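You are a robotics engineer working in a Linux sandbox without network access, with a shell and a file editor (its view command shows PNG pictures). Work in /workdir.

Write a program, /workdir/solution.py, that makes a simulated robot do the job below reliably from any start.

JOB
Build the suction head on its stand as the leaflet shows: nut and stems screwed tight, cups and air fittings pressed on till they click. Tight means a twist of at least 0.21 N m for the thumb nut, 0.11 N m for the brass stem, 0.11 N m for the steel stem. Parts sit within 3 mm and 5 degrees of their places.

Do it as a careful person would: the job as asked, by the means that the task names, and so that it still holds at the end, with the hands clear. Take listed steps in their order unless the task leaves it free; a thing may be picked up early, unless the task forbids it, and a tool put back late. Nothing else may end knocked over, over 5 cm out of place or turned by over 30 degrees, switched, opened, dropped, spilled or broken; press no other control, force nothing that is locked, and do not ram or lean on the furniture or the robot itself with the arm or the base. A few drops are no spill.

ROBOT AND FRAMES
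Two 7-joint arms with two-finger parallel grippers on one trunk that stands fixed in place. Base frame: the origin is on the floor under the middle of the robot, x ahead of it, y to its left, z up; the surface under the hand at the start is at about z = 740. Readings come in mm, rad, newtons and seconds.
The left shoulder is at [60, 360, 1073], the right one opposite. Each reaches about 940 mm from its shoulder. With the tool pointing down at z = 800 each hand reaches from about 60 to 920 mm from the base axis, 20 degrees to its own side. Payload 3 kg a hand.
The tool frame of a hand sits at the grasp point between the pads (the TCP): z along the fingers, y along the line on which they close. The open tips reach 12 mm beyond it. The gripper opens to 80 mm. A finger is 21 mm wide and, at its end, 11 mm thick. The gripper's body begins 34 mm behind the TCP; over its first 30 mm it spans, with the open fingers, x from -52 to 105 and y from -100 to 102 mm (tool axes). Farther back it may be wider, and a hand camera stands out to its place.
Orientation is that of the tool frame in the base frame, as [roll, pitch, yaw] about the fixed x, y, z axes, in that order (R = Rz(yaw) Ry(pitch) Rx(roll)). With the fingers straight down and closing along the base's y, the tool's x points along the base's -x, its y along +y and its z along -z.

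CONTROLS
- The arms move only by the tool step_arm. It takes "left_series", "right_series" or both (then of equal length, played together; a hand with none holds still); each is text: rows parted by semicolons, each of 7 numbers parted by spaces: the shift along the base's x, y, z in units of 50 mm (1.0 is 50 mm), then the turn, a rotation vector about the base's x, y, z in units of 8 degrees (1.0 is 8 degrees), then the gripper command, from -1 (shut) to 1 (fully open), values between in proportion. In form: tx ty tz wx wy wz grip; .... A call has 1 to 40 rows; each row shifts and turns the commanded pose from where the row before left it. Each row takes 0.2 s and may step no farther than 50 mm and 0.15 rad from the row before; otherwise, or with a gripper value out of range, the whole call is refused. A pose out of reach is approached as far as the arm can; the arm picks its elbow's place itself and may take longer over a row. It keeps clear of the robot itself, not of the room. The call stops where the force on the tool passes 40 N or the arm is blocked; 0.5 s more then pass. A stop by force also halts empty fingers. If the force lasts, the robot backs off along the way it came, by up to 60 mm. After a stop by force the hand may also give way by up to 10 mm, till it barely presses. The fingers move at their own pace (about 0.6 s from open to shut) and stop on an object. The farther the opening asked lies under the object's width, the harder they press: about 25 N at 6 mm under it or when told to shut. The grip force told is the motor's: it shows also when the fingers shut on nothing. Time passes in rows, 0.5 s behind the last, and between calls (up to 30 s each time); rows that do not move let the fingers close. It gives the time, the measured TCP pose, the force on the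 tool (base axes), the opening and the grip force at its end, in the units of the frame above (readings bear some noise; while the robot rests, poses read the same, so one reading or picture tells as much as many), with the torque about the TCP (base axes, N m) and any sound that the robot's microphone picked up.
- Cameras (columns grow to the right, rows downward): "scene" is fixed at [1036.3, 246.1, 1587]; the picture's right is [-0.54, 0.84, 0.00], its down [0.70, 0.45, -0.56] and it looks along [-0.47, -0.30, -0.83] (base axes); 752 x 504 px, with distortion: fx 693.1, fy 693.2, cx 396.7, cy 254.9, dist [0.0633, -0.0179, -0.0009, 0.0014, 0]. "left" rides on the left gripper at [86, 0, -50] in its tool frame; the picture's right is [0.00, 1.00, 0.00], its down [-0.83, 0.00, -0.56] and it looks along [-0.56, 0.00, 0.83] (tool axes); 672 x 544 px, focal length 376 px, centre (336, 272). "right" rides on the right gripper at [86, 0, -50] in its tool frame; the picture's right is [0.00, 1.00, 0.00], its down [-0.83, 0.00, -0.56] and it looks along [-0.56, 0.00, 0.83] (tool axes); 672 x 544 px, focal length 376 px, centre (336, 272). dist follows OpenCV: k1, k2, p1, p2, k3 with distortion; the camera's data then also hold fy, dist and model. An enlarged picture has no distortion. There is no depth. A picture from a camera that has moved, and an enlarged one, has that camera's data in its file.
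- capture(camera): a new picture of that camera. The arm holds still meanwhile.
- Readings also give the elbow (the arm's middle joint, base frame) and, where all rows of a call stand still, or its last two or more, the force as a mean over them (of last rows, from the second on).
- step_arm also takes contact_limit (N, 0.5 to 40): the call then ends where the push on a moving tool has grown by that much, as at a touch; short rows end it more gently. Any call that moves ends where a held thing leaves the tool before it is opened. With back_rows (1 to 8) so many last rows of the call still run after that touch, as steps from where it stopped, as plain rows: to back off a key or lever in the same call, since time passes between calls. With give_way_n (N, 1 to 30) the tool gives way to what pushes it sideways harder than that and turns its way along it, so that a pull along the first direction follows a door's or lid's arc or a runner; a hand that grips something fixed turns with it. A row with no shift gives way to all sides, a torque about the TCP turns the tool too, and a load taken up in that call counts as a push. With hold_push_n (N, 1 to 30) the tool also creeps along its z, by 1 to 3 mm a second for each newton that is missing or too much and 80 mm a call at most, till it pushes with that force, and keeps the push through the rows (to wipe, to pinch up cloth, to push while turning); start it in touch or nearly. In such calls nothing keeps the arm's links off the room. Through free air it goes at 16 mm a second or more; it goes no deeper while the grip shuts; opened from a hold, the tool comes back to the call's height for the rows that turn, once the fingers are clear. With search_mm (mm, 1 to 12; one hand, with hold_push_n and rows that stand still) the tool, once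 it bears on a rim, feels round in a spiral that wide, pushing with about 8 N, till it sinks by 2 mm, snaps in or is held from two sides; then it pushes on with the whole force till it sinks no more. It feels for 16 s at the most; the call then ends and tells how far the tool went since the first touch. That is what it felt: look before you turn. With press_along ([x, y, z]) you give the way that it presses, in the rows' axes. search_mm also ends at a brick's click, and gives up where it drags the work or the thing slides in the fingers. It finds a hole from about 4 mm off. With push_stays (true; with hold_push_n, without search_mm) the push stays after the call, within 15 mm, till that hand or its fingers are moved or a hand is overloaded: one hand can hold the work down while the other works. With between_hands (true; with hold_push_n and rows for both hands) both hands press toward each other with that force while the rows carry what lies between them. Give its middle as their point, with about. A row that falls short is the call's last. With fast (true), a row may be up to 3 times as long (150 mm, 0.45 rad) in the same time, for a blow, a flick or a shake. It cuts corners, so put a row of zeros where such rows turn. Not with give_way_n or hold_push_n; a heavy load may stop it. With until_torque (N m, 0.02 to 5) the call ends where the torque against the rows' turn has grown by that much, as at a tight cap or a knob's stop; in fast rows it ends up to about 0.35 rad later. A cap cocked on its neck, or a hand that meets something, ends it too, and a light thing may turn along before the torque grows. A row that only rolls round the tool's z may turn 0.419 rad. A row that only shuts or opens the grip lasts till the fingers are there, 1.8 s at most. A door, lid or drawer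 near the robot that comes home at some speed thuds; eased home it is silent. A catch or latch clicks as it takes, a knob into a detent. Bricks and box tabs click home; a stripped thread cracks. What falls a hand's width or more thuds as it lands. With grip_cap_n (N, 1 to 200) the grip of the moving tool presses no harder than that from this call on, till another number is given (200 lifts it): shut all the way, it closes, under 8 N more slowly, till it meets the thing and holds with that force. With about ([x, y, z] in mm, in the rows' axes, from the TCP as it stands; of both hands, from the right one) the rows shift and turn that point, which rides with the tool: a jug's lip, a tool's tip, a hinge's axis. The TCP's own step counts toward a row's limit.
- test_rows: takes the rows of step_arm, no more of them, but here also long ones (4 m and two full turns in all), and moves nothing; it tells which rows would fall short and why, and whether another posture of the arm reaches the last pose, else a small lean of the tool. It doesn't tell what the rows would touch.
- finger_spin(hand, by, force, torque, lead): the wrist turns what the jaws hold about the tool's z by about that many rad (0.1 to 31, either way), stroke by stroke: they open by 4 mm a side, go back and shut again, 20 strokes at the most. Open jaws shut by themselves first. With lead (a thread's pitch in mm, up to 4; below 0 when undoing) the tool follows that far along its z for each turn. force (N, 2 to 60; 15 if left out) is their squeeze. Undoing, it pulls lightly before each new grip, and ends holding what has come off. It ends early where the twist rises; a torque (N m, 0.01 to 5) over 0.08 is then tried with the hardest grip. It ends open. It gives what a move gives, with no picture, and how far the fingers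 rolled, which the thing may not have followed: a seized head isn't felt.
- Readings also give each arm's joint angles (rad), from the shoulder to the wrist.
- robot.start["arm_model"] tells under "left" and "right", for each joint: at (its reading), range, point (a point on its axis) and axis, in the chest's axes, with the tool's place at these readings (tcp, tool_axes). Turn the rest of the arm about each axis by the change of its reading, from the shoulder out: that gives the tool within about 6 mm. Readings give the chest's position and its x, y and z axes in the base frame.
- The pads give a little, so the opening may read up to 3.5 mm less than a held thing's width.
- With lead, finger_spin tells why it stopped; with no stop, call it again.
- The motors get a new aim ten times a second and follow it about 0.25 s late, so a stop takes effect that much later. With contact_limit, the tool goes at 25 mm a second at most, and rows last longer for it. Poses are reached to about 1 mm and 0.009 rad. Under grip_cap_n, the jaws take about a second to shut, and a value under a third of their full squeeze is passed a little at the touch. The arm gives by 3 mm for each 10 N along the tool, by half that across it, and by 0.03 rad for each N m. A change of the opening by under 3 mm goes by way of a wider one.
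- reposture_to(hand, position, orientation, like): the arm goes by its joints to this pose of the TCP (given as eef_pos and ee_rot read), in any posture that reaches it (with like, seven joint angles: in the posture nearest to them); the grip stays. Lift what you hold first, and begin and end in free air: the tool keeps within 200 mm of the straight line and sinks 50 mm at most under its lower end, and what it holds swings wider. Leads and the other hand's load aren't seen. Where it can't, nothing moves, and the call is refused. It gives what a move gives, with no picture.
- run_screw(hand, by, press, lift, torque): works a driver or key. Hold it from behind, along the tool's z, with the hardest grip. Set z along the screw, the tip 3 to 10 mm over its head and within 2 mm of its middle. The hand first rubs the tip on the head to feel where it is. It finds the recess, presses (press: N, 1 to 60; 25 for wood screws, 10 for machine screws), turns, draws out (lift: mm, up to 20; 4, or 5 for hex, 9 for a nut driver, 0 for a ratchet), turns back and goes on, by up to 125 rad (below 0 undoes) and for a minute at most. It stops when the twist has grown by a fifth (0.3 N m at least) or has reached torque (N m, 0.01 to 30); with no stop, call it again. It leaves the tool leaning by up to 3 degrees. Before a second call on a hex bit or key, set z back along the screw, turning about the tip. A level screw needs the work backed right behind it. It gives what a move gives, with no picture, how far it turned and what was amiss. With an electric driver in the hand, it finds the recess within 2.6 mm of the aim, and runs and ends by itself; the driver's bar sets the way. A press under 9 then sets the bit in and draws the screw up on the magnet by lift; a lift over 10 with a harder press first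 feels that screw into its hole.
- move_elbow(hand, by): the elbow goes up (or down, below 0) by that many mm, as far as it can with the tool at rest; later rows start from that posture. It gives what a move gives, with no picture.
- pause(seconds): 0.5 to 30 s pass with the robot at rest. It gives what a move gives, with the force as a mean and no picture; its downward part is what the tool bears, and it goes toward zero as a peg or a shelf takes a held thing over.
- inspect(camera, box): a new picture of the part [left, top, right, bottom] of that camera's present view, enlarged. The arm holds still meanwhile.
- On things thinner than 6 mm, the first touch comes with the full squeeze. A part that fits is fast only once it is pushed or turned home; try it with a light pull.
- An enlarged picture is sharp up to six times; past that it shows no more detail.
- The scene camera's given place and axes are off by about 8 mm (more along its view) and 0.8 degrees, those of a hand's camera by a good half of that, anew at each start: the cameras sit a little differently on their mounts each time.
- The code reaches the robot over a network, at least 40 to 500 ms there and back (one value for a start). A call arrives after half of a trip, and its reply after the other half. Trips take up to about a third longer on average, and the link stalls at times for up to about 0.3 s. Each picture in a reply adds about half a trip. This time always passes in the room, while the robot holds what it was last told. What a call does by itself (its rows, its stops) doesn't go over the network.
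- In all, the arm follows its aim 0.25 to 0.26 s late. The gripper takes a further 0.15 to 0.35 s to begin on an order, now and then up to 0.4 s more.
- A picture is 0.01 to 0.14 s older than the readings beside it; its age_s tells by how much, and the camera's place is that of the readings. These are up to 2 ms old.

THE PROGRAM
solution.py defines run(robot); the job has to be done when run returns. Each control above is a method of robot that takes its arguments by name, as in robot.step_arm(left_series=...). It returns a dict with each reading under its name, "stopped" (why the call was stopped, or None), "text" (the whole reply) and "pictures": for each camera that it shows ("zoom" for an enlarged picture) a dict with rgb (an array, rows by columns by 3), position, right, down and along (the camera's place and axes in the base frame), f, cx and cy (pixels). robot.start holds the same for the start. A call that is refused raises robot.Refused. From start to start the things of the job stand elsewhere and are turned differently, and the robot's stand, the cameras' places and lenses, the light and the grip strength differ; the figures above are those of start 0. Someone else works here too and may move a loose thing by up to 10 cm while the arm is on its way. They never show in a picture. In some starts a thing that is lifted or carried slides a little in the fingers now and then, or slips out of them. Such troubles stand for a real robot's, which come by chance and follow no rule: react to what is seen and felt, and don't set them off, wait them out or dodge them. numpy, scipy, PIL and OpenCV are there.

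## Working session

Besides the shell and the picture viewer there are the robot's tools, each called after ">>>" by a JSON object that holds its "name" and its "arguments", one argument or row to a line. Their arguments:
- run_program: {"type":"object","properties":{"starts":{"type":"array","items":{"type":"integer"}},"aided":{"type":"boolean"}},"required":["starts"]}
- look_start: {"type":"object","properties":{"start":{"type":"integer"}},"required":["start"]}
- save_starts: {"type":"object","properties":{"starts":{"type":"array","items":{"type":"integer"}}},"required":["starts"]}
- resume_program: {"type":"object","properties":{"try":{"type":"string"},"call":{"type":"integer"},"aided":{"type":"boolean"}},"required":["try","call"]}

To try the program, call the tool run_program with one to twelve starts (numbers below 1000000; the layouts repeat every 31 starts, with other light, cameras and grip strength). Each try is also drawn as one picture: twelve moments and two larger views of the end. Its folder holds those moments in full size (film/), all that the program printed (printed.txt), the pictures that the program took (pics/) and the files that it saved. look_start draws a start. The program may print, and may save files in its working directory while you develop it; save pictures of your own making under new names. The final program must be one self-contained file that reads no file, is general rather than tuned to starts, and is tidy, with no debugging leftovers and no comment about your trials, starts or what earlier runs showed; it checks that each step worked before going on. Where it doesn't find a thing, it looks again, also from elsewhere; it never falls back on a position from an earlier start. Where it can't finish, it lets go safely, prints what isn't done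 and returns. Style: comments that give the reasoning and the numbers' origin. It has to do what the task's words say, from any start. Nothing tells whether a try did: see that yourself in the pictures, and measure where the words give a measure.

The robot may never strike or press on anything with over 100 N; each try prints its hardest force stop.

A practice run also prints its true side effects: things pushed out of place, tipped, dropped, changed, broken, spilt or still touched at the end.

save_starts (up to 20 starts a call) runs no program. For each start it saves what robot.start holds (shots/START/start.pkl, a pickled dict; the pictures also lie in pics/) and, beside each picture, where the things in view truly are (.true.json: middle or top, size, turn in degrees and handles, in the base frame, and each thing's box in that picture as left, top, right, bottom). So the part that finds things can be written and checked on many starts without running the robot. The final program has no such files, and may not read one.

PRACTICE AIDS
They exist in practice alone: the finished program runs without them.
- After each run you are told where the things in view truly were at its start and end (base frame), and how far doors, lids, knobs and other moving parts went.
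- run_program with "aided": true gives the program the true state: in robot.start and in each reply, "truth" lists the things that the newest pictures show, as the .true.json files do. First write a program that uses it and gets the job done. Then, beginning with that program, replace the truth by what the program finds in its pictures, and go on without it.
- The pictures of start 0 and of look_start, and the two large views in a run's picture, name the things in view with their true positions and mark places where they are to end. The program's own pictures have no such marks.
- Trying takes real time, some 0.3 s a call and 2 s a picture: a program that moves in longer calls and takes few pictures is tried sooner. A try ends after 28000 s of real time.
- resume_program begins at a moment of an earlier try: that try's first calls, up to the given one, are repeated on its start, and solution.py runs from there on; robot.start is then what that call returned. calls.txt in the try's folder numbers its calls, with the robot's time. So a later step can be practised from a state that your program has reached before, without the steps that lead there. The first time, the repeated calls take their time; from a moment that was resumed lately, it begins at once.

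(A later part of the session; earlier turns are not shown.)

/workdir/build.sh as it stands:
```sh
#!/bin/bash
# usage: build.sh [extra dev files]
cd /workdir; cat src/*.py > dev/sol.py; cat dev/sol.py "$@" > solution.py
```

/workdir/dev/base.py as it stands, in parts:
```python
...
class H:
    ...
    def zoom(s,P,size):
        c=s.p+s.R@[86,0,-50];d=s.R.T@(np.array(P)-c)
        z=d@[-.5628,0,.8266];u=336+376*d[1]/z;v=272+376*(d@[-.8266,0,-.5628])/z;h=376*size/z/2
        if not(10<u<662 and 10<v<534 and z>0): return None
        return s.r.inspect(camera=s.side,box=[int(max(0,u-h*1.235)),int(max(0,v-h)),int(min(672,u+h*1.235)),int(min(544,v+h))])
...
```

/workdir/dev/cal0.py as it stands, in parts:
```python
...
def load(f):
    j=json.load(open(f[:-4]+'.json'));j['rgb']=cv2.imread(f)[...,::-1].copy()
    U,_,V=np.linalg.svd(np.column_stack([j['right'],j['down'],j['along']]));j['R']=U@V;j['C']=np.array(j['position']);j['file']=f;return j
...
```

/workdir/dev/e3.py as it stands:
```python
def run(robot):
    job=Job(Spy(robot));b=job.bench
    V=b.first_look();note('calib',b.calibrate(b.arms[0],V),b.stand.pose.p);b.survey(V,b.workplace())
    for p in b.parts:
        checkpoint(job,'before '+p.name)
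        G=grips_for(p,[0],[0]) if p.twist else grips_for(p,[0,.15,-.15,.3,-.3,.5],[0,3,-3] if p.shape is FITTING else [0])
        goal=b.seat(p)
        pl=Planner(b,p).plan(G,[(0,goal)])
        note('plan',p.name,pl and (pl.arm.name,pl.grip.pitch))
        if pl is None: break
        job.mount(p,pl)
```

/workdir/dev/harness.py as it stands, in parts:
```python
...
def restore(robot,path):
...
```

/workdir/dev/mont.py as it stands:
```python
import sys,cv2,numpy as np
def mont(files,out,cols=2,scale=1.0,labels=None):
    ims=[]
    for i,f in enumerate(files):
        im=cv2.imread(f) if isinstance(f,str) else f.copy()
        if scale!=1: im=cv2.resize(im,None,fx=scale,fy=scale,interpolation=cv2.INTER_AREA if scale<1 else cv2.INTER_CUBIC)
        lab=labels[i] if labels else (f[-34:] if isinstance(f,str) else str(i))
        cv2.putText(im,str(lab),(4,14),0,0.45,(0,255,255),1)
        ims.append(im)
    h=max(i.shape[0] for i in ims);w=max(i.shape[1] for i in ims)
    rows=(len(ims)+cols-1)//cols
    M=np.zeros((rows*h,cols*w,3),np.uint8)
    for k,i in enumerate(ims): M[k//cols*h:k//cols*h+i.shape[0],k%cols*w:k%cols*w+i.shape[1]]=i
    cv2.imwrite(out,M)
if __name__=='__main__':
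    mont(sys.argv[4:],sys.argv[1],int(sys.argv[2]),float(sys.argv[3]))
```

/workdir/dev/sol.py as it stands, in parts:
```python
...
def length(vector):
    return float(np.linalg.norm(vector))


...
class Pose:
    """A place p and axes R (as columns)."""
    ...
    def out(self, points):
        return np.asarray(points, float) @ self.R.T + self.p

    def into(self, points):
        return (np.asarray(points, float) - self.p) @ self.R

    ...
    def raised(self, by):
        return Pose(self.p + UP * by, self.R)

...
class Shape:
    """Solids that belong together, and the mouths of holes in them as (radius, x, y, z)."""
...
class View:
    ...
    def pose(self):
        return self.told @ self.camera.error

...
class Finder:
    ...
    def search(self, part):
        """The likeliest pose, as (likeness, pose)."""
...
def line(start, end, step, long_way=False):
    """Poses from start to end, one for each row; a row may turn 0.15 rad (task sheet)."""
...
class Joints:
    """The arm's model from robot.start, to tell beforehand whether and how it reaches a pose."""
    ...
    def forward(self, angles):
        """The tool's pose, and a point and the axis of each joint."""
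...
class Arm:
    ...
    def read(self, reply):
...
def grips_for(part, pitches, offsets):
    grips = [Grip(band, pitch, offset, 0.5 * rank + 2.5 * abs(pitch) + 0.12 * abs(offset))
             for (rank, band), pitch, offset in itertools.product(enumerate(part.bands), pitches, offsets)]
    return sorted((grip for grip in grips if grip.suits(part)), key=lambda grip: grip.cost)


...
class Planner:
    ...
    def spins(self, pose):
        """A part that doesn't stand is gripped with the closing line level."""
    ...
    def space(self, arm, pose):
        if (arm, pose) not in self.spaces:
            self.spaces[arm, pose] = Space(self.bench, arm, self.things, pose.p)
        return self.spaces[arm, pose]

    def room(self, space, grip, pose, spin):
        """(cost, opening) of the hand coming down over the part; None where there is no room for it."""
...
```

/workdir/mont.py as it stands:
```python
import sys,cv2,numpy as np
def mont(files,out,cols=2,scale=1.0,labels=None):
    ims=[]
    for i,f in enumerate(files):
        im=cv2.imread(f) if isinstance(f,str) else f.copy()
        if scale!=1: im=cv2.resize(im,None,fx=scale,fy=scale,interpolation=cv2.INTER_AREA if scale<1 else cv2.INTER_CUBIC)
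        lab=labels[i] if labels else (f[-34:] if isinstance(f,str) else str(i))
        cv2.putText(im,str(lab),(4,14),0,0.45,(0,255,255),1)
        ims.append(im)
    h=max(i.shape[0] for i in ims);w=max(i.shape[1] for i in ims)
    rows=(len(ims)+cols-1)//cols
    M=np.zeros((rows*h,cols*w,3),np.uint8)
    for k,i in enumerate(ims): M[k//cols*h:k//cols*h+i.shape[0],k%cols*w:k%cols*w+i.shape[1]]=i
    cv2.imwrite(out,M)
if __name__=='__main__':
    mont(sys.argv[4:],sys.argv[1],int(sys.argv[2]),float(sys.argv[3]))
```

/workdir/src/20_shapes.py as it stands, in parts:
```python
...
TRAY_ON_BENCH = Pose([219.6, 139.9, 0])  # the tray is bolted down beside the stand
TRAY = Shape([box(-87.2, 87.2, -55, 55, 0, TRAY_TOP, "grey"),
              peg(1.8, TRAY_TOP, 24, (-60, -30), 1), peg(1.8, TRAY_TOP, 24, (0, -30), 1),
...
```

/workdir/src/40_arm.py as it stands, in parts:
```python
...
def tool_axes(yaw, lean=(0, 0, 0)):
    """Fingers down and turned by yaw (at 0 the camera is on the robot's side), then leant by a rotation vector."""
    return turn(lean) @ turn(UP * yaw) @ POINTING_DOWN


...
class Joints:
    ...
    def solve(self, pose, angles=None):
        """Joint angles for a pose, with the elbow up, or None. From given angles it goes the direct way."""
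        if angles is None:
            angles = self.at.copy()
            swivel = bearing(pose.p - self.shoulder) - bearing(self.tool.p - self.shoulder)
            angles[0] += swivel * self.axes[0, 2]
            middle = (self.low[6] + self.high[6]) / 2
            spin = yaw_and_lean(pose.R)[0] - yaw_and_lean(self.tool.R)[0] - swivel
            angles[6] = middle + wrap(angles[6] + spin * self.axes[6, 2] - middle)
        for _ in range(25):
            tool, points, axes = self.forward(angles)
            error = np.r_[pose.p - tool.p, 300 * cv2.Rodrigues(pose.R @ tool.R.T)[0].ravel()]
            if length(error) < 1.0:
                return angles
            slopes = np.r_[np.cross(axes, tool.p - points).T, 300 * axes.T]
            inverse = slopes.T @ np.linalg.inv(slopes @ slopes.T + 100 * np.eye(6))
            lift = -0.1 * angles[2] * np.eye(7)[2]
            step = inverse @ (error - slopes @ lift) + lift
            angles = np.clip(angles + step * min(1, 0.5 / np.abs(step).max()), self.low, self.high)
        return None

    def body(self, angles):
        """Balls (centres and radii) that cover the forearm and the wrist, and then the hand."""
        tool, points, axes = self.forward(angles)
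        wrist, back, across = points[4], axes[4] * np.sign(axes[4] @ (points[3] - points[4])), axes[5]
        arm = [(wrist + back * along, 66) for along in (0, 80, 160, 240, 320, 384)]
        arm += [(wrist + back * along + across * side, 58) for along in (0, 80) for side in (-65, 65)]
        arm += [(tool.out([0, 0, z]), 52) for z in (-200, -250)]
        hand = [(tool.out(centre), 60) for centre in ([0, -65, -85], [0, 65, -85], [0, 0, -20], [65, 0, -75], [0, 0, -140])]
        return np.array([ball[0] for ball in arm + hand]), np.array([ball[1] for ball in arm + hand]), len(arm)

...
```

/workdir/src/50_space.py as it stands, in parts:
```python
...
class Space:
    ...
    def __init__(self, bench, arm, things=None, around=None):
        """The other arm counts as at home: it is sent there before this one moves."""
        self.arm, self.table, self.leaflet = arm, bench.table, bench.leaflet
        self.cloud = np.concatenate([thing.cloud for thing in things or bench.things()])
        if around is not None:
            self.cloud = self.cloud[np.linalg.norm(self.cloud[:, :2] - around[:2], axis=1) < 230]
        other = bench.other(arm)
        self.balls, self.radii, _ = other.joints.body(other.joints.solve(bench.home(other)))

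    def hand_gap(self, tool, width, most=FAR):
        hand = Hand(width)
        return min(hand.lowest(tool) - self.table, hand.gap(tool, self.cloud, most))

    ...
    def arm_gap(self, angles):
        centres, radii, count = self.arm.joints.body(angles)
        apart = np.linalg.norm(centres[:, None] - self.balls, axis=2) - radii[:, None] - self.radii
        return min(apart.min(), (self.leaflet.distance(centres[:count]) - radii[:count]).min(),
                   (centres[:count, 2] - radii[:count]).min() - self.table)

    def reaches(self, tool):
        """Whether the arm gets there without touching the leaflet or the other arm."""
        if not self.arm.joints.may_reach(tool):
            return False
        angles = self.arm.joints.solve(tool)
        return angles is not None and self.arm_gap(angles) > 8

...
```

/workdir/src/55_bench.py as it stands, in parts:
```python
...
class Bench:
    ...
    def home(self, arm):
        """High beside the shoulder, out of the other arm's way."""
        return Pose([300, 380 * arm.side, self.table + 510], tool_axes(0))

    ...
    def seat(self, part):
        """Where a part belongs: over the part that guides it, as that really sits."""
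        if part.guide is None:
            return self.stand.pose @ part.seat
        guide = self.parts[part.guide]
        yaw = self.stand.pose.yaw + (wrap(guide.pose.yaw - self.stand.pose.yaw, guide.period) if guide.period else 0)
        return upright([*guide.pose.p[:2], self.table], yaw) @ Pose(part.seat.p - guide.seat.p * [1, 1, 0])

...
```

```bash
cd /workdir && python3 - <<'E'
import re
for run in ('011_start3','011_start0'):
  t=open(f'runs/{run}/texts.txt').read().split('\n#')
  last={}
  for b in t:
    h=b.split('\n')[0]
    for a in('left','right'):
        if a+'_series' in h and 'x' in h:
            g=lambda k: re.search(a+'_'+k+r': (.*)',b).group(1)
            n=re.search(r'\.\.\.x(\d+)',h)
            if n and int(n.group(1))>6 and last.get(a)!=g('eef_pos'): print(h.split()[0],a,n.group(1),g('eef_pos'),g('ee_rot'),g('joint angles'),g('elbow'))
E
python3 -c "
import pickle;d=pickle.load(open('/workdir/shots/3/start.pkl','rb'));print(d['arm_model']['right'])"
```

```text
3 right 7 [300.8, -379.7, 1249.8] [3.14, 0.003, -3.141] [0.003, -0.977, -0.045, 2.4, -0.037, 1.714, -0.028] [-159.2, -366.1, 1321.4]
4 left 8 [470.0, -60.9, 1129.7] [3.142, -0.246, -3.14] [0.48, 0.211, 0.291, 1.628, 0.112, 1.487, 0.754] [174.9, 272.4, 1364.7]
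9 left 14 [601.1, 158.5, 1119.9] [-3.141, -0.253, 1.571] [0.23, 0.124, 0.213, 1.777, -0.26, 1.361, -1.059] [172.9, 315.3, 1377.3]
14 left 14 [728.5, -22.9, 1119.7] [3.138, -0.251, 0.011] [0.288, 0.641, 0.408, 1.124, -0.403, 1.225, -2.433] [288.8, 259.1, 1279.7]
19 left 9 [692.9, 46.9, 858.5] [-3.138, 0.002, -0.323] [0.101, 0.794, 0.447, 1.531, -0.405, 0.913, -2.782] [330.4, 295.1, 1239.9]
21 left 11 [643.7, 17.2, 846.1] [3.133, -0.703, 0.684] [0.756, 0.672, -0.129, 1.772, -0.949, 0.766, -1.07] [257.6, 191.3, 1272.4]
23 left 11 [682.1, 57.8, 857.1] [-3.136, -0.002, 1.674] [0.335, 0.7, 0.138, 1.614, -0.119, 0.841, -0.948] [309.6, 264.4, 1261.3]
25 left 10 [675.2, 51.2, 859.6] [3.141, 0.0, 2.88] [0.527, 0.681, -0.072, 1.641, 0.063, 0.824, 0.166] [291.0, 232.5, 1265.3]
27 left 11 [703.2, 76.4, 852.9] [3.14, -0.498, -2.206] [0.367, 0.845, -0.082, 1.365, 0.578, 1.178, 0.949] [334.6, 261.1, 1221.9]
29 left 19 [706.6, -51.7, 828.0] [3.14, 0.0, 1.911] [0.513, 1.005, 0.086, 1.14, -0.087, 1.0, -0.625] [325.7, 201.5, 1171.6]
62 left 9 [685.9, 51.1, 867.8] [3.141, 0.002, 2.093] [0.424, 0.693, 0.04, 1.592, -0.033, 0.857, -0.572] [299.6, 246.0, 1263.2]
70 left 17 [684.3, 49.7, 805.7] [3.14, 0.005, 2.094] [0.426, 0.799, 0.04, 1.583, -0.04, 0.754, -0.564] [317.2, 240.4, 1235.3]
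74 left 19 [302.1, 379.3, 1251.2] [3.14, -0.002, 3.138] [0.134, -0.974, -0.11, 2.388, -0.094, 1.726, 0.054] [-152.4, 396.9, 1320.4]
75 right 28 [693.5, 49.3, 861.9] [3.142, -0.002, 0.44] [0.508, 0.897, 0.096, 1.244, -0.091, 1.004, -2.965] [315.6, -207.5, 1208.2]
78 right 11 [640.0, 77.9, 844.5] [-3.14, -0.702, -0.564] [1.196, 0.887, -0.55, 1.583, -0.445, 0.679, -1.388] [203.9, -106.2, 1218.0]
81 right 11 [684.9, 39.9, 860.7] [-3.141, 0.004, -1.559] [0.764, 0.871, -0.272, 1.326, 0.255, 0.977, -1.141] [287.6, -170.9, 1216.2]
83 right 10 [674.5, 46.6, 861.0] [-3.138, -0.002, -2.76] [0.929, 0.899, -0.476, 1.346, 0.436, 1.005, -0.01] [267.1, -149.1, 1211.5]
85 right 11 [709.4, 22.1, 853.9] [3.138, -0.499, 2.318] [0.616, 1.093, -0.374, 0.965, 0.815, 1.396, 0.969] [335.8, -202.7, 1152.0]
87 right 9 [772.5, -133.6, 805.5] [-3.142, -0.005, 3.119] [0.672, 1.059, -0.539, 1.241, 0.565, 0.993, 0.073] [330.8, -198.6, 1166.2]
100 right 12 [616.3, 49.2, 866.5] [-3.14, -0.002, -3.131] [1.096, 0.768, -0.559, 1.606, 0.482, 0.911, 0.353] [220.2, -137.9, 1252.8]
108 right 12 [617.4, 48.7, 836.3] [-3.138, 0.0, -3.131] [1.072, 0.815, -0.527, 1.599, 0.497, 0.866, 0.344] [230.8, -135.3, 1236.9]
114 right 20 [426.7, -170.7, 1060.1] [-3.068, -0.044, -3.084] [1.157, -0.438, -0.62, 2.452, -0.316, 1.15, 0.679] [74.0, -447.9, 1390.0]
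3 right 8 [299.9, -379.6, 1249.3] [3.14, 0.005, -3.142] [0.012, -0.981, -0.049, 2.402, -0.04, 1.714, -0.021] [-156.5, -368.0, 1317.3]
4 left 9 [471.3, -60.5, 1129.2] [3.14, -0.251, -3.141] [0.443, 0.222, 0.332, 1.62, 0.101, 1.496, 0.757] [179.4, 277.3, 1364.6]
9 left 14 [598.9, 158.5, 1121.2] [-3.14, -0.253, 1.567] [0.194, 0.119, 0.251, 1.78, -0.264, 1.365, -1.058] [172.6, 317.3, 1377.9]
14 left 14 [728.5, -20.1, 1120.1] [3.138, -0.249, 0.018] [0.264, 0.639, 0.438, 1.133, -0.421, 1.229, -2.423] [292.3, 259.5, 1280.8]
19 left 9 [645.6, 46.4, 860.5] [-3.138, 0.002, -0.358] [0.056, 0.682, 0.496, 1.738, -0.424, 0.831, -2.751] [313.0, 308.4, 1272.1]
21 left 11 [593.9, 19.5, 844.7] [3.138, -0.702, 0.653] [0.705, 0.572, -0.019, 1.929, -1.07, 0.784, -0.956] [246.3, 208.3, 1296.2]
23 left 11 [635.3, 59.5, 859.9] [-3.14, 0.005, 1.646] [0.269, 0.586, 0.229, 1.824, -0.178, 0.75, -0.906] [286.9, 278.7, 1290.2]
25 left 10 [626.5, 53.1, 859.3] [-3.141, -0.007, 2.845] [0.51, 0.565, -0.014, 1.841, 0.012, 0.744, 0.192] [272.0, 245.4, 1296.8]
27 left 11 [656.5, 77.3, 853.6] [3.135, -0.496, -2.231] [0.339, 0.71, -0.007, 1.6, 0.539, 1.077, 0.923] [314.6, 271.0, 1261.8]
29 left 10 [788.6, 44.4, 828.3] [-3.138, -0.004, -3.133] [0.442, 1.169, -0.068, 0.833, 0.073, 1.143, 0.393] [354.6, 227.1, 1117.9]
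38 left 15 [635.0, 49.1, 858.6] [-3.136, 0.002, 1.568] [0.307, 0.6, 0.204, 1.799, -0.161, 0.761, -0.981] [286.3, 268.9, 1286.0]
58 left 13 [636.4, 49.7, 865.8] [-3.14, 0.003, 2.348] [0.377, 0.579, 0.127, 1.803, -0.098, 0.763, -0.239] [281.3, 263.0, 1292.8]
66 left 17 [636.9, 49.5, 851.2] [-3.14, 0.004, 2.356] [0.38, 0.607, 0.124, 1.799, -0.101, 0.738, -0.229] [283.3, 259.1, 1287.0]
{'at': [0.04887, -0.09285, 0.05411, 2.25915, 0.00611, 0.97529, 0.09948], 'range': [[-2.86234, 2.86234], [-1.72788, 1.72788], [-2.86234, 2.86234], [0.10472, 3.03687], [-2.86234, 2.86234], [-0.57596, 3.12414], [-3.64774, 2.07694]], 'point': [[60.0, -360.0, 0.0], [60.0, -360.0, 0.0], [30.7, -361.4, 314.6], [112.4, -353.0, 322.3], [474.7, -316.3, 175.1], [474.7, -316.3, 175.1], [562.3, -307.6, 68.1]], 'axis': [[0.0, 0.0, 1.0], [-0.0489, 0.9988, 0.0], [-0.0926, -0.0045, 0.9957], [-0.1026, 0.9947, -0.005], [0.8237, 0.0822, -0.561], [-0.0993, 0.9951, 0.0], [-0.0001, 0.0, -1.0]], 'slides': [False, False, False, False, False, False, False], 'tcp': [562.3, -307.6, -31.9], 'tool_axes': [[-1.0, 0.0001, 0.0001], [0.0001, 1.0, 0.0], [-0.0001, 0.0, -1.0]]}
```

```bash
cd /workdir && ./build.sh && cat > dev/k1.py <<'E'
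from util import *
st=pickle.load(open('shots/3/start.pkl','rb'));J=Joints(st,'right')
def solve(pose,angles,g,w=300):
    for _ in range(25):
        tool, points, axes = J.forward(angles)
        error = np.r_[pose.p - tool.p, w * cv2.Rodrigues(pose.R @ tool.R.T)[0].ravel()]
        if length(error) < 1.0: return angles
        slopes = np.r_[np.cross(axes, tool.p - points).T, w * axes.T]
        inverse = slopes.T @ np.linalg.inv(slopes @ slopes.T + 100 * np.eye(6))
        lift = g*(J.at-angles)*(_==0)
        step = inverse @ (error - slopes @ lift) + lift
        angles = angles + step * min(1, 0.5 / np.abs(step).max())
def go(a,p,r,g):
    a=np.array(a)
    for q in line(J.forward(a)[0],Pose(p,Rotation.from_euler('xyz',r).as_matrix()),36): a=solve(q,a,g)
    return a
for g in (0,.01,.03,.1):
    print(g,go([1.031, 0.78, -0.506, 1.539, 0.471, 1.005, 0.368],[426.7, -170.7, 1060.1],[-3.068, -0.044, -3.084],g),'[1.157, -0.438, -0.62, 2.452, -0.316, 1.15, 0.679]')
    print(g,go([0.508, 0.897, 0.096, 1.244, -0.091, 1.004, -2.965],[640.0, 77.9, 844.5],[-3.14, -0.702, -0.564],g),[1.196, 0.887, -0.55, 1.583, -0.445, 0.679, -1.388])
    print(g,go([1.196, 0.887, -0.55, 1.583, -0.445, 0.679, -1.388],[684.9, 39.9, 860.7],[-3.141, 0.004, -1.559],g),[0.764, 0.871, -0.272, 1.326, 0.255, 0.977, -1.141])
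    print(g,go([0.672, 1.059, -0.539, 1.241, 0.565, 0.993, 0.073],[616.3, 49.2, 866.5],[-3.14, -0.002, -3.131],g),[1.096, 0.768, -0.559, 1.606, 0.482, 0.911, 0.353])
t,p,a=J.forward(np.array([1.157, -0.438, -0.62, 2.452, -0.316, 1.15, 0.679]));print(p,a)
for run in sorted(glob.glob('dev/cache_0*')):
    a,b,_=pickle.load(open(run,'rb'));print(run,b.p,np.degrees(b.yaw),'shoulder behind edge',b.into([60,-360,740])[1],'start hand',b.into([598,-341,740])[1])
E
python3 dev/k1.py; grep -h '"wall\|wall' shots/3/pics/*.true.json | head -c 300
```

```text
0 [ 1.238 -0.464 -0.687  2.449 -0.357  1.166  0.716] [1.157, -0.438, -0.62, 2.452, -0.316, 1.15, 0.679]
0 [ 1.188  0.883 -0.539  1.582 -0.46   0.682 -1.378] [1.196, 0.887, -0.55, 1.583, -0.445, 0.679, -1.388]
0 [ 0.761  0.868 -0.266  1.33   0.249  0.973 -1.137] [0.764, 0.871, -0.272, 1.326, 0.255, 0.977, -1.141]
0 [ 1.112  0.772 -0.579  1.61   0.502  0.915  0.339] [1.096, 0.768, -0.559, 1.606, 0.482, 0.911, 0.353]
0.01 [ 1.152 -0.437 -0.61   2.453 -0.313  1.151  0.679] [1.157, -0.438, -0.62, 2.452, -0.316, 1.15, 0.679]
0.01 [ 1.136  0.862 -0.475  1.576 -0.535  0.701 -1.338] [1.196, 0.887, -0.55, 1.583, -0.445, 0.679, -1.388]
0.01 [ 0.716  0.859 -0.203  1.332  0.19   0.966 -1.109] [0.764, 0.871, -0.272, 1.326, 0.255, 0.977, -1.141]
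0.01 [ 1.072  0.754 -0.527  1.614  0.455  0.902  0.365] [1.096, 0.768, -0.559, 1.606, 0.482, 0.911, 0.353]
0.03 [ 0.994 -0.4   -0.467  2.457 -0.242  1.133  0.62 ] [1.157, -0.438, -0.62, 2.452, -0.316, 1.15, 0.679]
0.03 [ 1.045  0.834 -0.361  1.566 -0.654  0.738 -1.278] [1.196, 0.887, -0.55, 1.583, -0.445, 0.679, -1.388]
0.03 [ 0.637  0.848 -0.094  1.335  0.091  0.961 -1.061] [0.764, 0.871, -0.272, 1.326, 0.255, 0.977, -1.141]
0.03 [ 0.998  0.726 -0.434  1.619  0.37   0.881  0.411] [1.096, 0.768, -0.559, 1.606, 0.482, 0.911, 0.353]
0.1 [ 0.613 -0.358 -0.111  2.462 -0.096  1.11   0.497] [1.157, -0.438, -0.62, 2.452, -0.316, 1.15, 0.679]
0.1 [ 0.844  0.803 -0.106  1.545 -0.877  0.829 -1.178] [1.196, 0.887, -0.55, 1.583, -0.445, 0.679, -1.388]
0.1 [ 0.465  0.851  0.142  1.335 -0.125  0.962 -0.953] [0.764, 0.871, -0.272, 1.326, 0.255, 0.977, -1.141]
0.1 [ 0.798  0.681 -0.192  1.629  0.16   0.848  0.53 ] [1.096, 0.768, -0.559, 1.606, 0.482, 0.911, 0.353]
[[  60.1   -359.9   1072.9  ]
 [  60.1   -359.9   1072.9  ]
 [   6.177 -482.62  1359.022]
 [  74.531 -446.3   1387.539]
 [ 371.151 -215.678 1273.056]
 [ 371.151 -215.678 1273.056]
 [ 432.008 -164.688 1159.5  ]] [[ 0.     0.     1.   ]
 [-0.916  0.402  0.   ]
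 [-0.171 -0.388  0.906]
 [-0.534  0.809  0.246]
 [ 0.659  0.58  -0.479]
 [-0.672  0.74  -0.028]
 [-0.04  -0.073 -0.997]]
dev/cache_009_start0.pkl [ 593.128 -235.74   739.309] 177.25270340665105 shoulder behind edge 149.67017246637872 start hand 104.90513242435865
dev/cache_009_start10.pkl [ 560.046 -298.756  737.407] 169.72943054001902 shoulder behind edge 149.41945778921763 start hand 34.80021608569214
dev/cache_009_start23.pkl [ 741.198 -111.032  742.996] -128.35938018928016 shoulder behind edge -379.64300747828474 start hand 30.42963306282237
dev/cache_009_start5.pkl [ 720.293 -121.601  744.246] -132.1340845384237 shoulder behind edge -329.72330483704724 start hand 56.49856737290748
dev/cache_010_start12.pkl [ 810.634 -214.804  740.641] -130.2395506399905 shoulder behind edge -479.20251399300236 start hand -80.79376629434908
dev/cache_010_start15.pkl [ 755.527 -118.509  740.123] -127.15445463073135 shoulder behind edge -408.4899683464298 start hand 8.826208875420452
dev/cache_010_start29.pkl [ 545.669 -246.679  740.922] -170.31656744185761 shoulder behind edge 30.015014160558604 start hand 101.77966368165092
dev/cache_010_start3.pkl [ 568.805 -226.059  740.119] 177.7347065741427 shoulder behind edge 153.94804431088687 start hand 113.69761969147578
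dev/cache_010_start6.pkl [ 509.06  -234.031  740.294] -178.9166360938434 shoulder behind edge 117.456522761338 start hand 108.63196070876481
dev/cache_010_start7.pkl [ 531.274 -276.022  741.421] -167.7429516865805 shoulder behind edge -17.986832717331623 start hand 77.66253492976719
```

```bash
cd /workdir && python3 - <<'E'
import re
def sub(f,a,b):
    s=open(f).read();assert a in s,(f,a);open(f,'w').write(s.replace(a,b,1))
sub('src/40_arm.py','''        """Joint angles for a pose, with the elbow up, or None. From given angles it goes the direct way."""
        if angles is None:''','''        """Joint angles for a pose, with the elbow up, or None.
        From given angles it does as the robot does in one row: the least change, so the elbow drifts."""
        upright_elbow = angles is None
        if upright_elbow:''')
sub('src/40_arm.py','''            lift = -0.1 * angles[2] * np.eye(7)[2]''','''            lift = -0.1 * angles[2] * np.eye(7)[2] * upright_elbow''')
sub('src/40_arm.py','''        """Balls (centres and radii) that cover the forearm and the wrist, and then the hand."""''','''        """Balls (centres and radii) that cover the arm from the elbow on, and then the hand."""''')
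sub('src/40_arm.py','''        arm += [(tool.out([0, 0, z]), 52) for z in (-200, -250)]''','''        arm += [(points[3] + axes[3] * side, 66) for side in (-60, 60)] + [(points[2], 66)]
        arm += [(tool.out([0, 0, z]), 52) for z in (-200, -250)]''')
sub('src/50_space.py','''        self.arm, self.table, self.leaflet = arm, bench.table, bench.leaflet''','''        self.arm, self.table, self.leaflet, self.stand = arm, bench.table, bench.leaflet, bench.stand''')
sub('src/50_space.py','''        return min(apart.min(), (self.leaflet''','''        wall = WALL - self.stand.pose.into(centres)[:, 1] - radii
        return min(apart.min(), wall.min(), (self.leaflet''')
sub('src/50_space.py','without touching the leaflet or the other arm','without touching the wall, the leaflet or the other arm')
sub('src/20_shapes.py','''TRAY = Shape(''','''WALL = 590.0  # the wall behind the bench, along the stand's y
TRAY = Shape(''')
sub('src/55_bench.py','''        """High beside the shoulder, out of the other arm's way."""
        return Pose([300, 380 * arm.side, self.table + 510], tool_axes(0))''','''        """High in front of the shoulder, out of the other arm's way. Any nearer, and the elbow would swing outward."""
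        return Pose([540, 360 * arm.side, self.table + 500], tool_axes(0))''')
E
./build.sh; cat > dev/p2.py <<'E'
from util import *
import os
os.chdir('/tmp');exec(open('/workdir/dev/harness.py').read());os.chdir('/workdir')
class Rb:
    Refused=Exception
def offline(path):
    r=Rb();r.start=pickle.load(open(path,'rb'))['start'];os.chdir('/tmp');j=restore(r,'/workdir/'+path);os.chdir('/workdir');return j
if __name__=='__main__':
    f=sorted(glob.glob('runs/011_start0/state_*'),key=lambda s:int(s.split('_')[-1][:-4]))[-1]
    b=offline(f).bench
    for p in b.parts: print(p.name,p.pose.p,p.pose.yaw,p.pose.tilt)
    p=b.parts[2];G=grips_for(p,[0,.15,-.15,.3],[0]);print(len(G));P=Planner(b,p)
    for g in G[:4]:
      for arm in b.arms:
        for pose in (p.pose,b.seat(p)):
          sp=P.space(arm,pose)
          print(g.along,g.pitch,arm.name,[(P.room(sp,g,pose,s),round(sp.hand_gap(g.tool(pose,s),g.width+7,5),1),sp.reaches(g.tool(pose,s)),sp.reaches(g.tool(pose,s).raised(80))) for s in P.spins(pose)])
E
python3 dev/p2.py
```

```text
tool flange [635.89  50.26 770.64] 0.00618032665462955 7.468470315040221e-06
spacer [636.07  49.5  788.64] -3.115464765380405 2.0754915888881898e-07
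tool arm [752.41 -57.04 740.6 ] -2.9558142072477 2.839052510746973e-07
washer [506.8  -18.01 740.65] 2.8898340936703697e-05 1.8907453925087362e-07
thumb nut [722.99 100.74 740.62] -4.396599466576791e-06 5.771194914292421e-08
brass stem [ 444.02 -192.77  740.63] 7.900442209863127e-06 1.171614163300658e-06
steel stem [ 725.75 -152.01  740.69] -1.0306461998410935e-07 9.632883285817272e-07
black cup [467.75 -19.67 740.61] 2.938829366701749e-05 1.8128044993574107e-07
orange cup [521.03 102.34 747.01] 1.0878935930423141 1.3448058307660469
inner air fitting [ 631.92 -152.96  740.69] 3.471532416193985e-08 2.2794393510786276e-07
outer air fitting [ 539.35 -121.61  740.6 ] -3.1068668152792765e-08 1.8611544365878127e-07
12
67 0 left [(None, -3.6, np.True_, np.True_), (None, -3.6, np.True_, np.True_)]
67 0 left [((0.0, 59), 5.0, np.True_, np.True_), ((0.0, 59), 5.0, np.True_, np.True_)]
67 0 right [(None, -3.6, np.True_, np.True_), (None, -3.6, np.True_, np.True_)]
67 0 right [((0.0, 59), 5.0, np.True_, np.True_), ((0.0, 59), 5.0, np.True_, np.True_)]
67 0.15 left [(None, -2.6, np.True_, np.True_), (None, -7.1, np.True_, np.True_)]
67 0.15 left [((0.0, 59), 5.0, np.True_, np.True_), ((0.0, 59), 5.0, np.True_, np.True_)]
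67 0.15 right [(None, -2.6, np.True_, np.True_), (None, -7.1, np.True_, np.True_)]
67 0.15 right [((0.0, 59), 5.0, np.True_, np.True_), ((0.0, 59), 5.0, np.True_, np.True_)]
67 -0.15 left [(None, -7.1, np.True_, np.True_), (None, -2.6, np.True_, np.True_)]
67 -0.15 left [((0.0, 59), 5.0, np.True_, np.True_), ((0.0, 59), 5.0, np.True_, np.True_)]
67 -0.15 right [(None, -7.1, np.True_, np.True_), (None, -2.6, np.True_, np.True_)]
67 -0.15 right [((0.0, 59), 5.0, np.True_, np.True_), ((0.0, 59), 5.0, np.True_, np.True_)]
77 0 left [(None, -2.6, np.True_, np.True_), (None, -2.6, np.True_, np.True_)]
77 0 left [((0.0, 57.5), 5.0, np.True_, np.True_), ((0.0, 57.5), 5.0, np.True_, np.True_)]
77 0 right [(None, -2.6, np.True_, np.True_), (None, -2.6, np.True_, np.True_)]
77 0 right [((0.0, 57.5), 5.0, np.True_, np.True_), ((0.0, 57.5), 5.0, np.True_, np.True_)]
```

```bash
cd /workdir && ./build.sh dev/harness.py dev/e3.py && echo ok
```

```text
ok
```

>>> {"name": "run_program", "arguments": {
  "starts": [25,3,1],
  "aided": true
}}

```text
start 25: the program crashed; ended at 183 s after 103 calls; force stops 0; side effects: none; picture: runs/012_start25/film.png
truly, at the start (base frame, mm): tool flange middle [633.0, 48.0, 772.0], turned 41.0 degrees; spacer middle [789.0, 340.0, 747.0], turned -66.0 degrees; tool arm middle [721.0, 1.0, 745.0], turned -125.0 degrees; thick washer middle [688.0, 120.0, 744.0], turned 51.0 degrees; brass stem middle [720.0, 186.0, 770.0], turned -13.0 degrees; suction cup middle [498.0, -120.0, 769.0], turned -163.0 degrees; steel stem middle [493.0, -30.0, 770.0], turned 80.0 degrees; suction cup middle [751.0, 14.0, 763.0], turned -176.0 degrees; air fitting middle [535.0, 124.0, 764.0], turned -175.0 degrees; air fitting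 middle [477.0, 131.0, 754.0], turned -54.0 degrees; thumb nut middle [795.0, 190.0, 749.0], turned -129.0 degrees; leaflet middle [842.0, -169.0, 873.0], turned -142.0 degrees
truly, at the end (base frame, mm): tool flange middle [590.0, 167.0, 802.0], turned 45.0 degrees; spacer middle [590.0, 167.0, 795.0], turned -135.0 degrees; tool arm middle [536.0, 114.0, 807.0], turned -135.0 degrees; thick washer middle [689.0, 164.0, 744.0], turned 179.0 degrees; brass stem middle [720.0, 186.0, 770.0], turned -13.0 degrees; suction cup middle [498.0, -120.0, 769.0], turned -163.0 degrees; steel stem middle [493.0, -30.0, 770.0], turned 80.0 degrees; suction cup middle [568.0, 121.0, 825.0], turned 173.0 degrees; air fitting middle [535.0, 124.0, 764.0], turned -175.0 degrees; air fitting middle [477.0, 131.0, 754.0], turned -54.0 degrees; thumb nut middle [795.0, 190.0, 749.0], turned -129.0 degrees; leaflet middle [842.0, -169.0, 873.0], turned -142.0 degrees; seal carton middle [1061.0, 36.0, 755.0], turned -133.0 degrees
Traceback (most recent call last):
  File "solution.py", line 1648, in run
    job.mount(p,pl)
    ~~~~~~~~~^^^^^^
  File "solution.py", line 1580, in mount
    tool = self.line_up(part, plan)
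  File "solution.py", line 1557, in line_up
    bench.go(arm, seated().raised(max(HOVER, part.entry + 15)))
    ~~~~~~~~^^^^^^^^^^^^^^^^^^^^^^^^^^^^^^^^^^^^^^^^^^^^^^^^^^^
  File "solution.py", line 1254, in go
    self.travel(arm, goal)
    ~~~~~~~~~~~^^^^^^^^^^^
  File "solution.py", line 1261, in travel
    raise Setback(f"the {arm.name} hand was stopped on its way: {arm.stopped}")
<run_path>.Setback: the left hand was stopped on its way: stopped in row 5 (left hand): the held thing left the tool; the commanded pose is now the measured one

start 3: the program crashed; ended at 70 s after 40 calls; force stops 0; side effects: none; picture: runs/012_start3/film.png
truly, at the start (base frame, mm): tool flange middle [708.0, -50.0, 772.0], turned 19.0 degrees; spacer middle [722.0, 125.0, 747.0], turned 153.0 degrees; tool arm middle [766.0, -134.0, 745.0], turned 179.0 degrees; thick washer middle [779.0, 41.0, 744.0], turned 3.0 degrees; brass stem middle [345.0, -106.0, 770.0], turned -17.0 degrees; suction cup middle [464.0, -172.0, 753.0], turned 169.0 degrees; steel stem middle [445.0, 110.0, 770.0], turned 107.0 degrees; suction cup middle [615.0, -138.0, 753.0], turned -72.0 degrees; air fitting middle [617.0, -26.0, 754.0], turned 94.0 degrees; air fitting middle [379.0, -191.0, 754.0], turned -18.0 degrees; thumb nut middle [854.0, -40.0, 749.0], turned -154.0 degrees; leaflet middle [566.0, -320.0, 873.0], turned 178.0 degrees
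truly, at the end (base frame, mm): tool flange middle [685.0, 35.0, 807.0], turned 12.0 degrees; spacer middle [722.0, 125.0, 747.0], turned 153.0 degrees; tool arm middle [766.0, -134.0, 745.0], turned 179.0 degrees; thick washer middle [779.0, 41.0, 744.0], turned 3.0 degrees; suction cup middle [464.0, -172.0, 753.0], turned 169.0 degrees; steel stem middle [445.0, 110.0, 770.0], turned 107.0 degrees; suction cup middle [615.0, -138.0, 753.0], turned -72.0 degrees; air fitting middle [617.0, -26.0, 754.0], turned 94.0 degrees; air fitting middle [379.0, -191.0, 754.0], turned -18.0 degrees; thumb nut middle [854.0, -40.0, 749.0], turned -154.0 degrees; leaflet middle [566.0, -320.0, 873.0], turned 178.0 degrees
Traceback (most recent call last):
  File "solution.py", line 1648, in run
    job.mount(p,pl)
    ~~~~~~~~~^^^^^^
  File "solution.py", line 1580, in mount
    tool = self.line_up(part, plan)
  File "solution.py", line 1557, in line_up
    bench.go(arm, seated().raised(max(HOVER, part.entry + 15)))
    ~~~~~~~~^^^^^^^^^^^^^^^^^^^^^^^^^^^^^^^^^^^^^^^^^^^^^^^^^^^
  File "solution.py", line 1254, in go
    self.travel(arm, goal)
    ~~~~~~~~~~~^^^^^^^^^^^
  File "solution.py", line 1261, in travel
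    raise Setback(f"the {arm.name} hand was stopped on its way: {arm.stopped}")
<run_path>.Setback: the left hand was stopped on its way: stopped in row 6 (left hand): the held thing left the tool; the commanded pose is now the measured one

start 1: the program ran to its end; ended at 37 s after 28 calls; force stops 0; side effects: none; picture: runs/012_start1/film.png
truly, at the start (base frame, mm): tool flange middle [883.0, 70.0, 772.0], turned 130.0 degrees; spacer middle [797.0, 71.0, 747.0], turned -89.0 degrees; tool arm middle [811.0, -84.0, 745.0], turned 20.0 degrees; thick washer middle [627.0, -46.0, 744.0], turned -150.0 degrees; brass stem middle [604.0, 58.0, 780.0], turned 81.0 degrees; suction cup middle [634.0, -165.0, 753.0], turned 11.0 degrees; steel stem middle [557.0, 27.0, 780.0], turned -50.0 degrees; suction cup middle [491.0, -79.0, 769.0], turned 43.0 degrees; air fitting middle [395.0, -178.0, 754.0], turned 14.0 degrees; air fitting middle [358.0, 130.0, 754.0], turned 96.0 degrees; thumb nut middle [550.0, 127.0, 749.0], turned -2.0 degrees; leaflet middle [603.0, -352.0, 873.0], turned -169.0 degrees
truly, at the end (base frame, mm): tool flange middle [883.0, 70.0, 772.0], turned 130.0 degrees; spacer middle [797.0, 71.0, 747.0], turned -89.0 degrees; tool arm middle [811.0, -84.0, 745.0], turned 20.0 degrees; thick washer middle [627.0, -46.0, 744.0], turned -150.0 degrees; brass stem middle [604.0, 58.0, 780.0], turned 81.0 degrees; suction cup middle [634.0, -165.0, 753.0], turned 11.0 degrees; steel stem middle [557.0, 27.0, 780.0], turned -50.0 degrees; suction cup middle [491.0, -79.0, 769.0], turned 43.0 degrees; air fitting middle [358.0, 130.0, 754.0], turned 96.0 degrees; thumb nut middle [550.0, 127.0, 749.0], turned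 -2.0 degrees; leaflet middle [603.0, -352.0, 873.0], turned -169.0 degrees
```

```bash
cd /workdir && cat runs/012_start3/log.txt; grep -v "^right_\|^chest\|elbow\|joint" runs/012_start3/texts.txt | tail -32 | cut -c1-300; echo ------; grep -v CHECKP runs/012_start25/log.txt | grep '^\[' | cut -c1-200; grep -v "^right_\|^chest\|elbow\|joint" runs/012_start25/texts.txt | tail -12 | cut -c1-300
```

```text
[28 t=35 cpu=11] calib 0.757 [684.03  49.45 740.41]
[28 t=35 cpu=27] CHECKPOINT before tool flange
[28 t=35 cpu=27] plan tool flange ('left', 0)
[30 t=58 cpu=27] sight tool flange [ 0.32  0.42 -0.  ] 0.000 0.952 0.581
[37 t=66 cpu=27] width 7.300 7.800 [ 0.23 -0.12  0.37]
[39 t=68 cpu=27] hold tool flange [-0.44  0.07  0.3 ] [ 0.   -0.02  0.  ] 0.321 0.169
left_contact_force: [-0.3, -0.3, 0.1]
left_moment: [-0.02, 0.02, 0.0]
left_gripper_width: 21.8
left_finger_force: 0.1
#37 step_arm {'left_series': '0.00000 0.00000 0.00000 0.00000 0.00000 0.00000 -1.00000'}
time_s: 66.2
left_eef_pos: [707.5, -51.1, 778.8]
left_ee_rot: [3.141, -0.007, 1.909]
left_contact_force: [0.7, -0.2, -0.2]
left_mean force: [0.11, 0.03, -0.17]
left_moment: [-0.02, -0.01, -0.02]
left_gripper_width: 7.3
left_finger_force: 33.6
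#38 step_arm {'left_series': '0.00000 0.00000 0.25000 0.00000 0.00000 0.00000 -1.00000; 0....x4'}
time_s: 67.6
left_eef_pos: [705.9, -50.0, 829.2]
left_ee_rot: [-3.14, -0.007, 1.909]
left_contact_force: [-0.7, 0.6, -1.2]
left_moment: [-0.04, 0.03, 0.03]
left_gripper_width: 6.5
left_finger_force: 33.7
#39 inspect {'camera': 'left', 'box': [101, 164, 570, 544]}

#40 step_arm {'left_series': '0.00000 0.00000 0.69246 -0.00000 -0.00000 -0.00000 -1.00000;...x6'}
time_s: 70.2
left_eef_pos: [684.1, 48.6, 858.8]
left_ee_rot: [3.136, -0.007, 1.569]
left_contact_force: [0.2, -0.2, 0.3]
left_moment: [0.0, 0.01, -0.02]
left_gripper_width: 0.0
left_finger_force: 26.7
stopped in row 6 (left hand): the held thing left the tool; the commanded pose is now the measured one
------
[28 t=43 cpu=10] calib 0.788 [589.64 166.45 740.65]
[28 t=43 cpu=27] plan tool flange ('left', 0)
[30 t=66 cpu=27] sight tool flange [-0.12 -0.41 -0.  ] -0.000 0.892 0.575
[37 t=77 cpu=27] width 7.100 7.800 [-0.11 -0.41  1.24]
[39 t=78 cpu=27] hold tool flange [ 0.17 -0.54  0.97] [-0.   -0.01 -0.01] 0.824 0.579
[41 t=81 cpu=28] hold tool flange [-0.43 -0.31  0.72] [ 0.   -0.01 -0.  ] 0.820 0.543
[42 t=81 cpu=28] guide [ 0.03 -0.16  0.  ] -0.000 0.795
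[48 t=92 cpu=28] lower tool flange [ 0.56 -0.22  0.31] [-0.2  0.9 -0.4] stopped in row 5 (left hand): the force on the tool changed by as much as was asked; the commanded pose now lies on the row's li
[51 t=95 cpu=28] sight tool flange [-0.09 -0.44 -0.  ] -0.002 0.904 0.507
[51 t=95 cpu=29] plan spacer ('left', 0)
[53 t=100 cpu=29] sight spacer [-0.59 -0.23 -0.  ] -0.005 0.746 0.573
[57 t=107 cpu=29] width 50.600 51.800 [-0.18  0.04 -0.45]
[59 t=109 cpu=29] hold spacer [-1.06 -0.06  0.05] [-0. -0.  0.] 0.877 0.586
[61 t=114 cpu=30] hold spacer [-1.58 -0.69  0.77] [ 0. -0.  0.] 0.781 0.609
[62 t=114 cpu=30] guide [ 0.08 -0.11 -0.  ] 0.000 0.845
[65 t=121 cpu=30] lower spacer [0.05 0.67 0.2 ] [0.9 2.7 1. ] None
[68 t=125 cpu=30] sight spacer [-0.51 -0.37 -0.  ] -0.026 0.732 0.531
[68 t=125 cpu=30] plan tool arm ('left', 0)
[71 t=129 cpu=31] sight tool arm [-0.26  0.16  0.  ] 0.001 0.727 0.612
[75 t=137 cpu=31] width 42.900 43.500 [-0.06 -0.17  0.22]
[77 t=138 cpu=31] hold tool arm [-0.39 -0.37  1.53] [-0.    0.01  0.  ] 0.674 0.346
[79 t=142 cpu=32] hold tool arm [-0.2   0.2   1.28] [-0.   -0.01 -0.  ] 0.353 0.202
[80 t=142 cpu=32] guide [0. 0. 0.] 0.000 0.000
[86 t=152 cpu=32] lower tool arm [ 0.58 -0.54 20.74] [-1.1 -0.6 -1. ] stopped in row 8 (left hand): the force on the tool changed by as much as was asked; the commanded pose now lies on the row's line
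[87 t=160 cpu=32] search [-2.82 -1.14  1.64] [-1.42 -0.47  5.3 ] time_s: 159.5
[91 t=163 cpu=32] sight tool arm [0.11 2.39 0.  ] -0.004 0.738 0.580
[91 t=163 cpu=32] plan washer ('left', 0)
[93 t=168 cpu=32] sight washer [-0.26  0.34 -0.  ] -0.000 0.876 0.484
[100 t=179 cpu=33] width 28.600 31.800 [ 0.48 -0.48  1.15]
[102 t=180 cpu=33] hold washer [ 0.01 -0.32  0.23] [-0. -0.  0.] 0.651 0.418
left_finger_force: 37.4
#102 inspect {'camera': 'left', 'box': [205, 296, 463, 505]}

#103 step_arm {'left_series': '0.00000 0.00000 0.70286 0.00000 0.00000 0.00000 -1.00000; -0...x6'}
time_s: 182.5
left_eef_pos: [637.8, 143.4, 860.6]
left_ee_rot: [3.135, 0.009, 2.091]
left_contact_force: [0.1, -1.0, 0.4]
left_moment: [-0.01, -0.01, -0.01]
left_gripper_width: 0.0
left_finger_force: 29.5
stopped in row 5 (left hand): the held thing left the tool; the commanded pose is now the measured one
```

View /workdir/runs/012_start25/film.png

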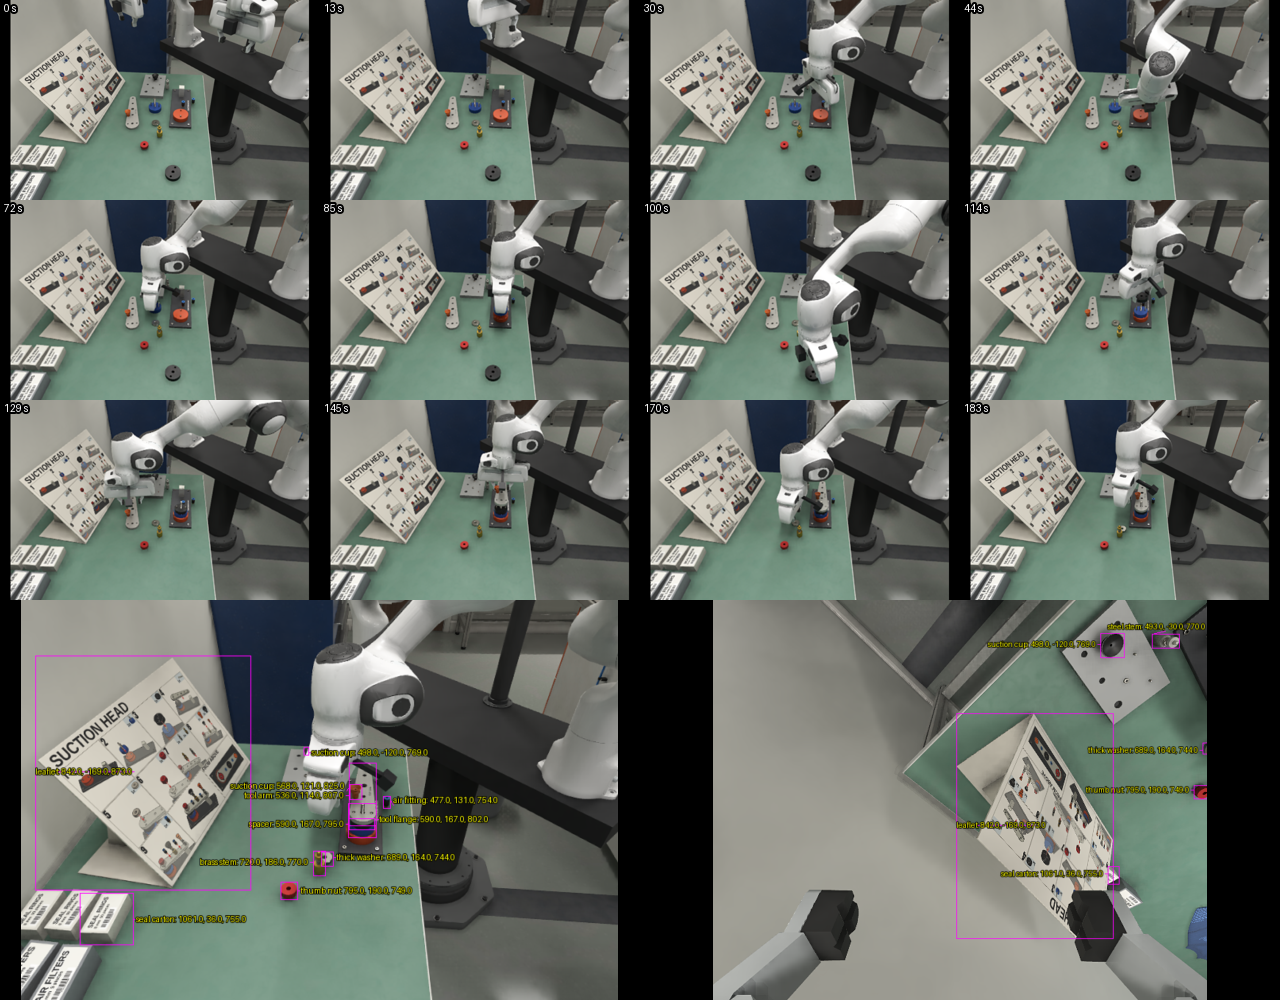

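```bash
cd /workdir && ls runs/012_start25/pics | tail -4; ls runs/012_start3/pics | tail -4; python3 - <<'E'
import cv2,glob,numpy as np
a=sorted(glob.glob('runs/012_start25/pics/*zoom.png'));b=sorted(glob.glob('runs/012_start3/pics/*zoom.png'));c=sorted(glob.glob('runs/011_start3/pics/*zoom.png'))
ims=[cv2.resize(cv2.imread(f),(600,486)) for f in (a[-2],a[-1],b[-1],c[18])]
im=np.vstack([np.hstack(ims[:2]),np.hstack(ims[2:])]);cv2.imwrite('v/a.png',(255*(im/255)**.7).astype('u1'))
E
grep -v "^right_\|^chest\|elbow\|joint" runs/012_start25/texts.txt | sed -n '/^#94 /,/^#102/p' | grep "^#\|eef\|width\|mean" | cut -c1-200
```

```text
112_zoom.json
112_zoom.png
123_zoom.json
123_zoom.png
036_zoom.json
036_zoom.png
046_zoom.json
046_zoom.png
#94 step_arm {'left_series': '0.00042 0.02752 -0.12504 -0.01028 -0.01083 0.00315 0.14500; ...x2'}
left_eef_pos: [686.8, 120.4, 796.4]
left_gripper_width: 46.3
#95 step_arm {'left_series': '0.00088 0.00070 -0.16781 -0.00219 -0.00194 0.00206 0.14500; ...x5', 'contact_limit': 6}
left_eef_pos: [687.1, 119.8, 754.9]
left_gripper_width: 46.3
#96 step_arm {'left_series': '-0.00158 0.01552 -0.00904 -0.00671 -0.01703 0.01031 0.14500;...x2'}
left_eef_pos: [688.1, 120.5, 755.1]
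left_gripper_width: 46.3
#97 step_arm {'left_series': '-0.02158 0.00152 -0.01304 0.03760 0.03507 -0.04701 0.14500; ...x2'}
left_eef_pos: [685.9, 121.2, 754.5]
left_gripper_width: 46.3
#98 step_arm {'left_series': '0.02242 -0.01248 -0.00104 -0.01453 -0.00347 0.01749 0.14500;...x2'}
left_eef_pos: [687.2, 121.1, 754.3]
left_gripper_width: 46.3
#99 step_arm {'left_series': '-0.00358 -0.01048 0.00296 -0.00672 -0.01703 0.01747 0.14500;...x2'}
left_eef_pos: [687.8, 120.4, 755.6]
left_gripper_width: 46.3
#100 step_arm {'left_series': '0.00000 0.00000 0.00000 0.00000 0.00000 0.00000 -1.00000'}
left_eef_pos: [687.5, 120.1, 755.6]
left_mean force: [-0.04, 0.14, -0.01]
left_gripper_width: 28.6
#101 step_arm {'left_series': '0.00000 0.00000 0.25000 0.00000 0.00000 0.00000 -1.00000; 0....x4'}
left_eef_pos: [687.4, 121.0, 805.5]
left_gripper_width: 28.6
#102 inspect {'camera': 'left', 'box': [205, 296, 463, 505]}
```

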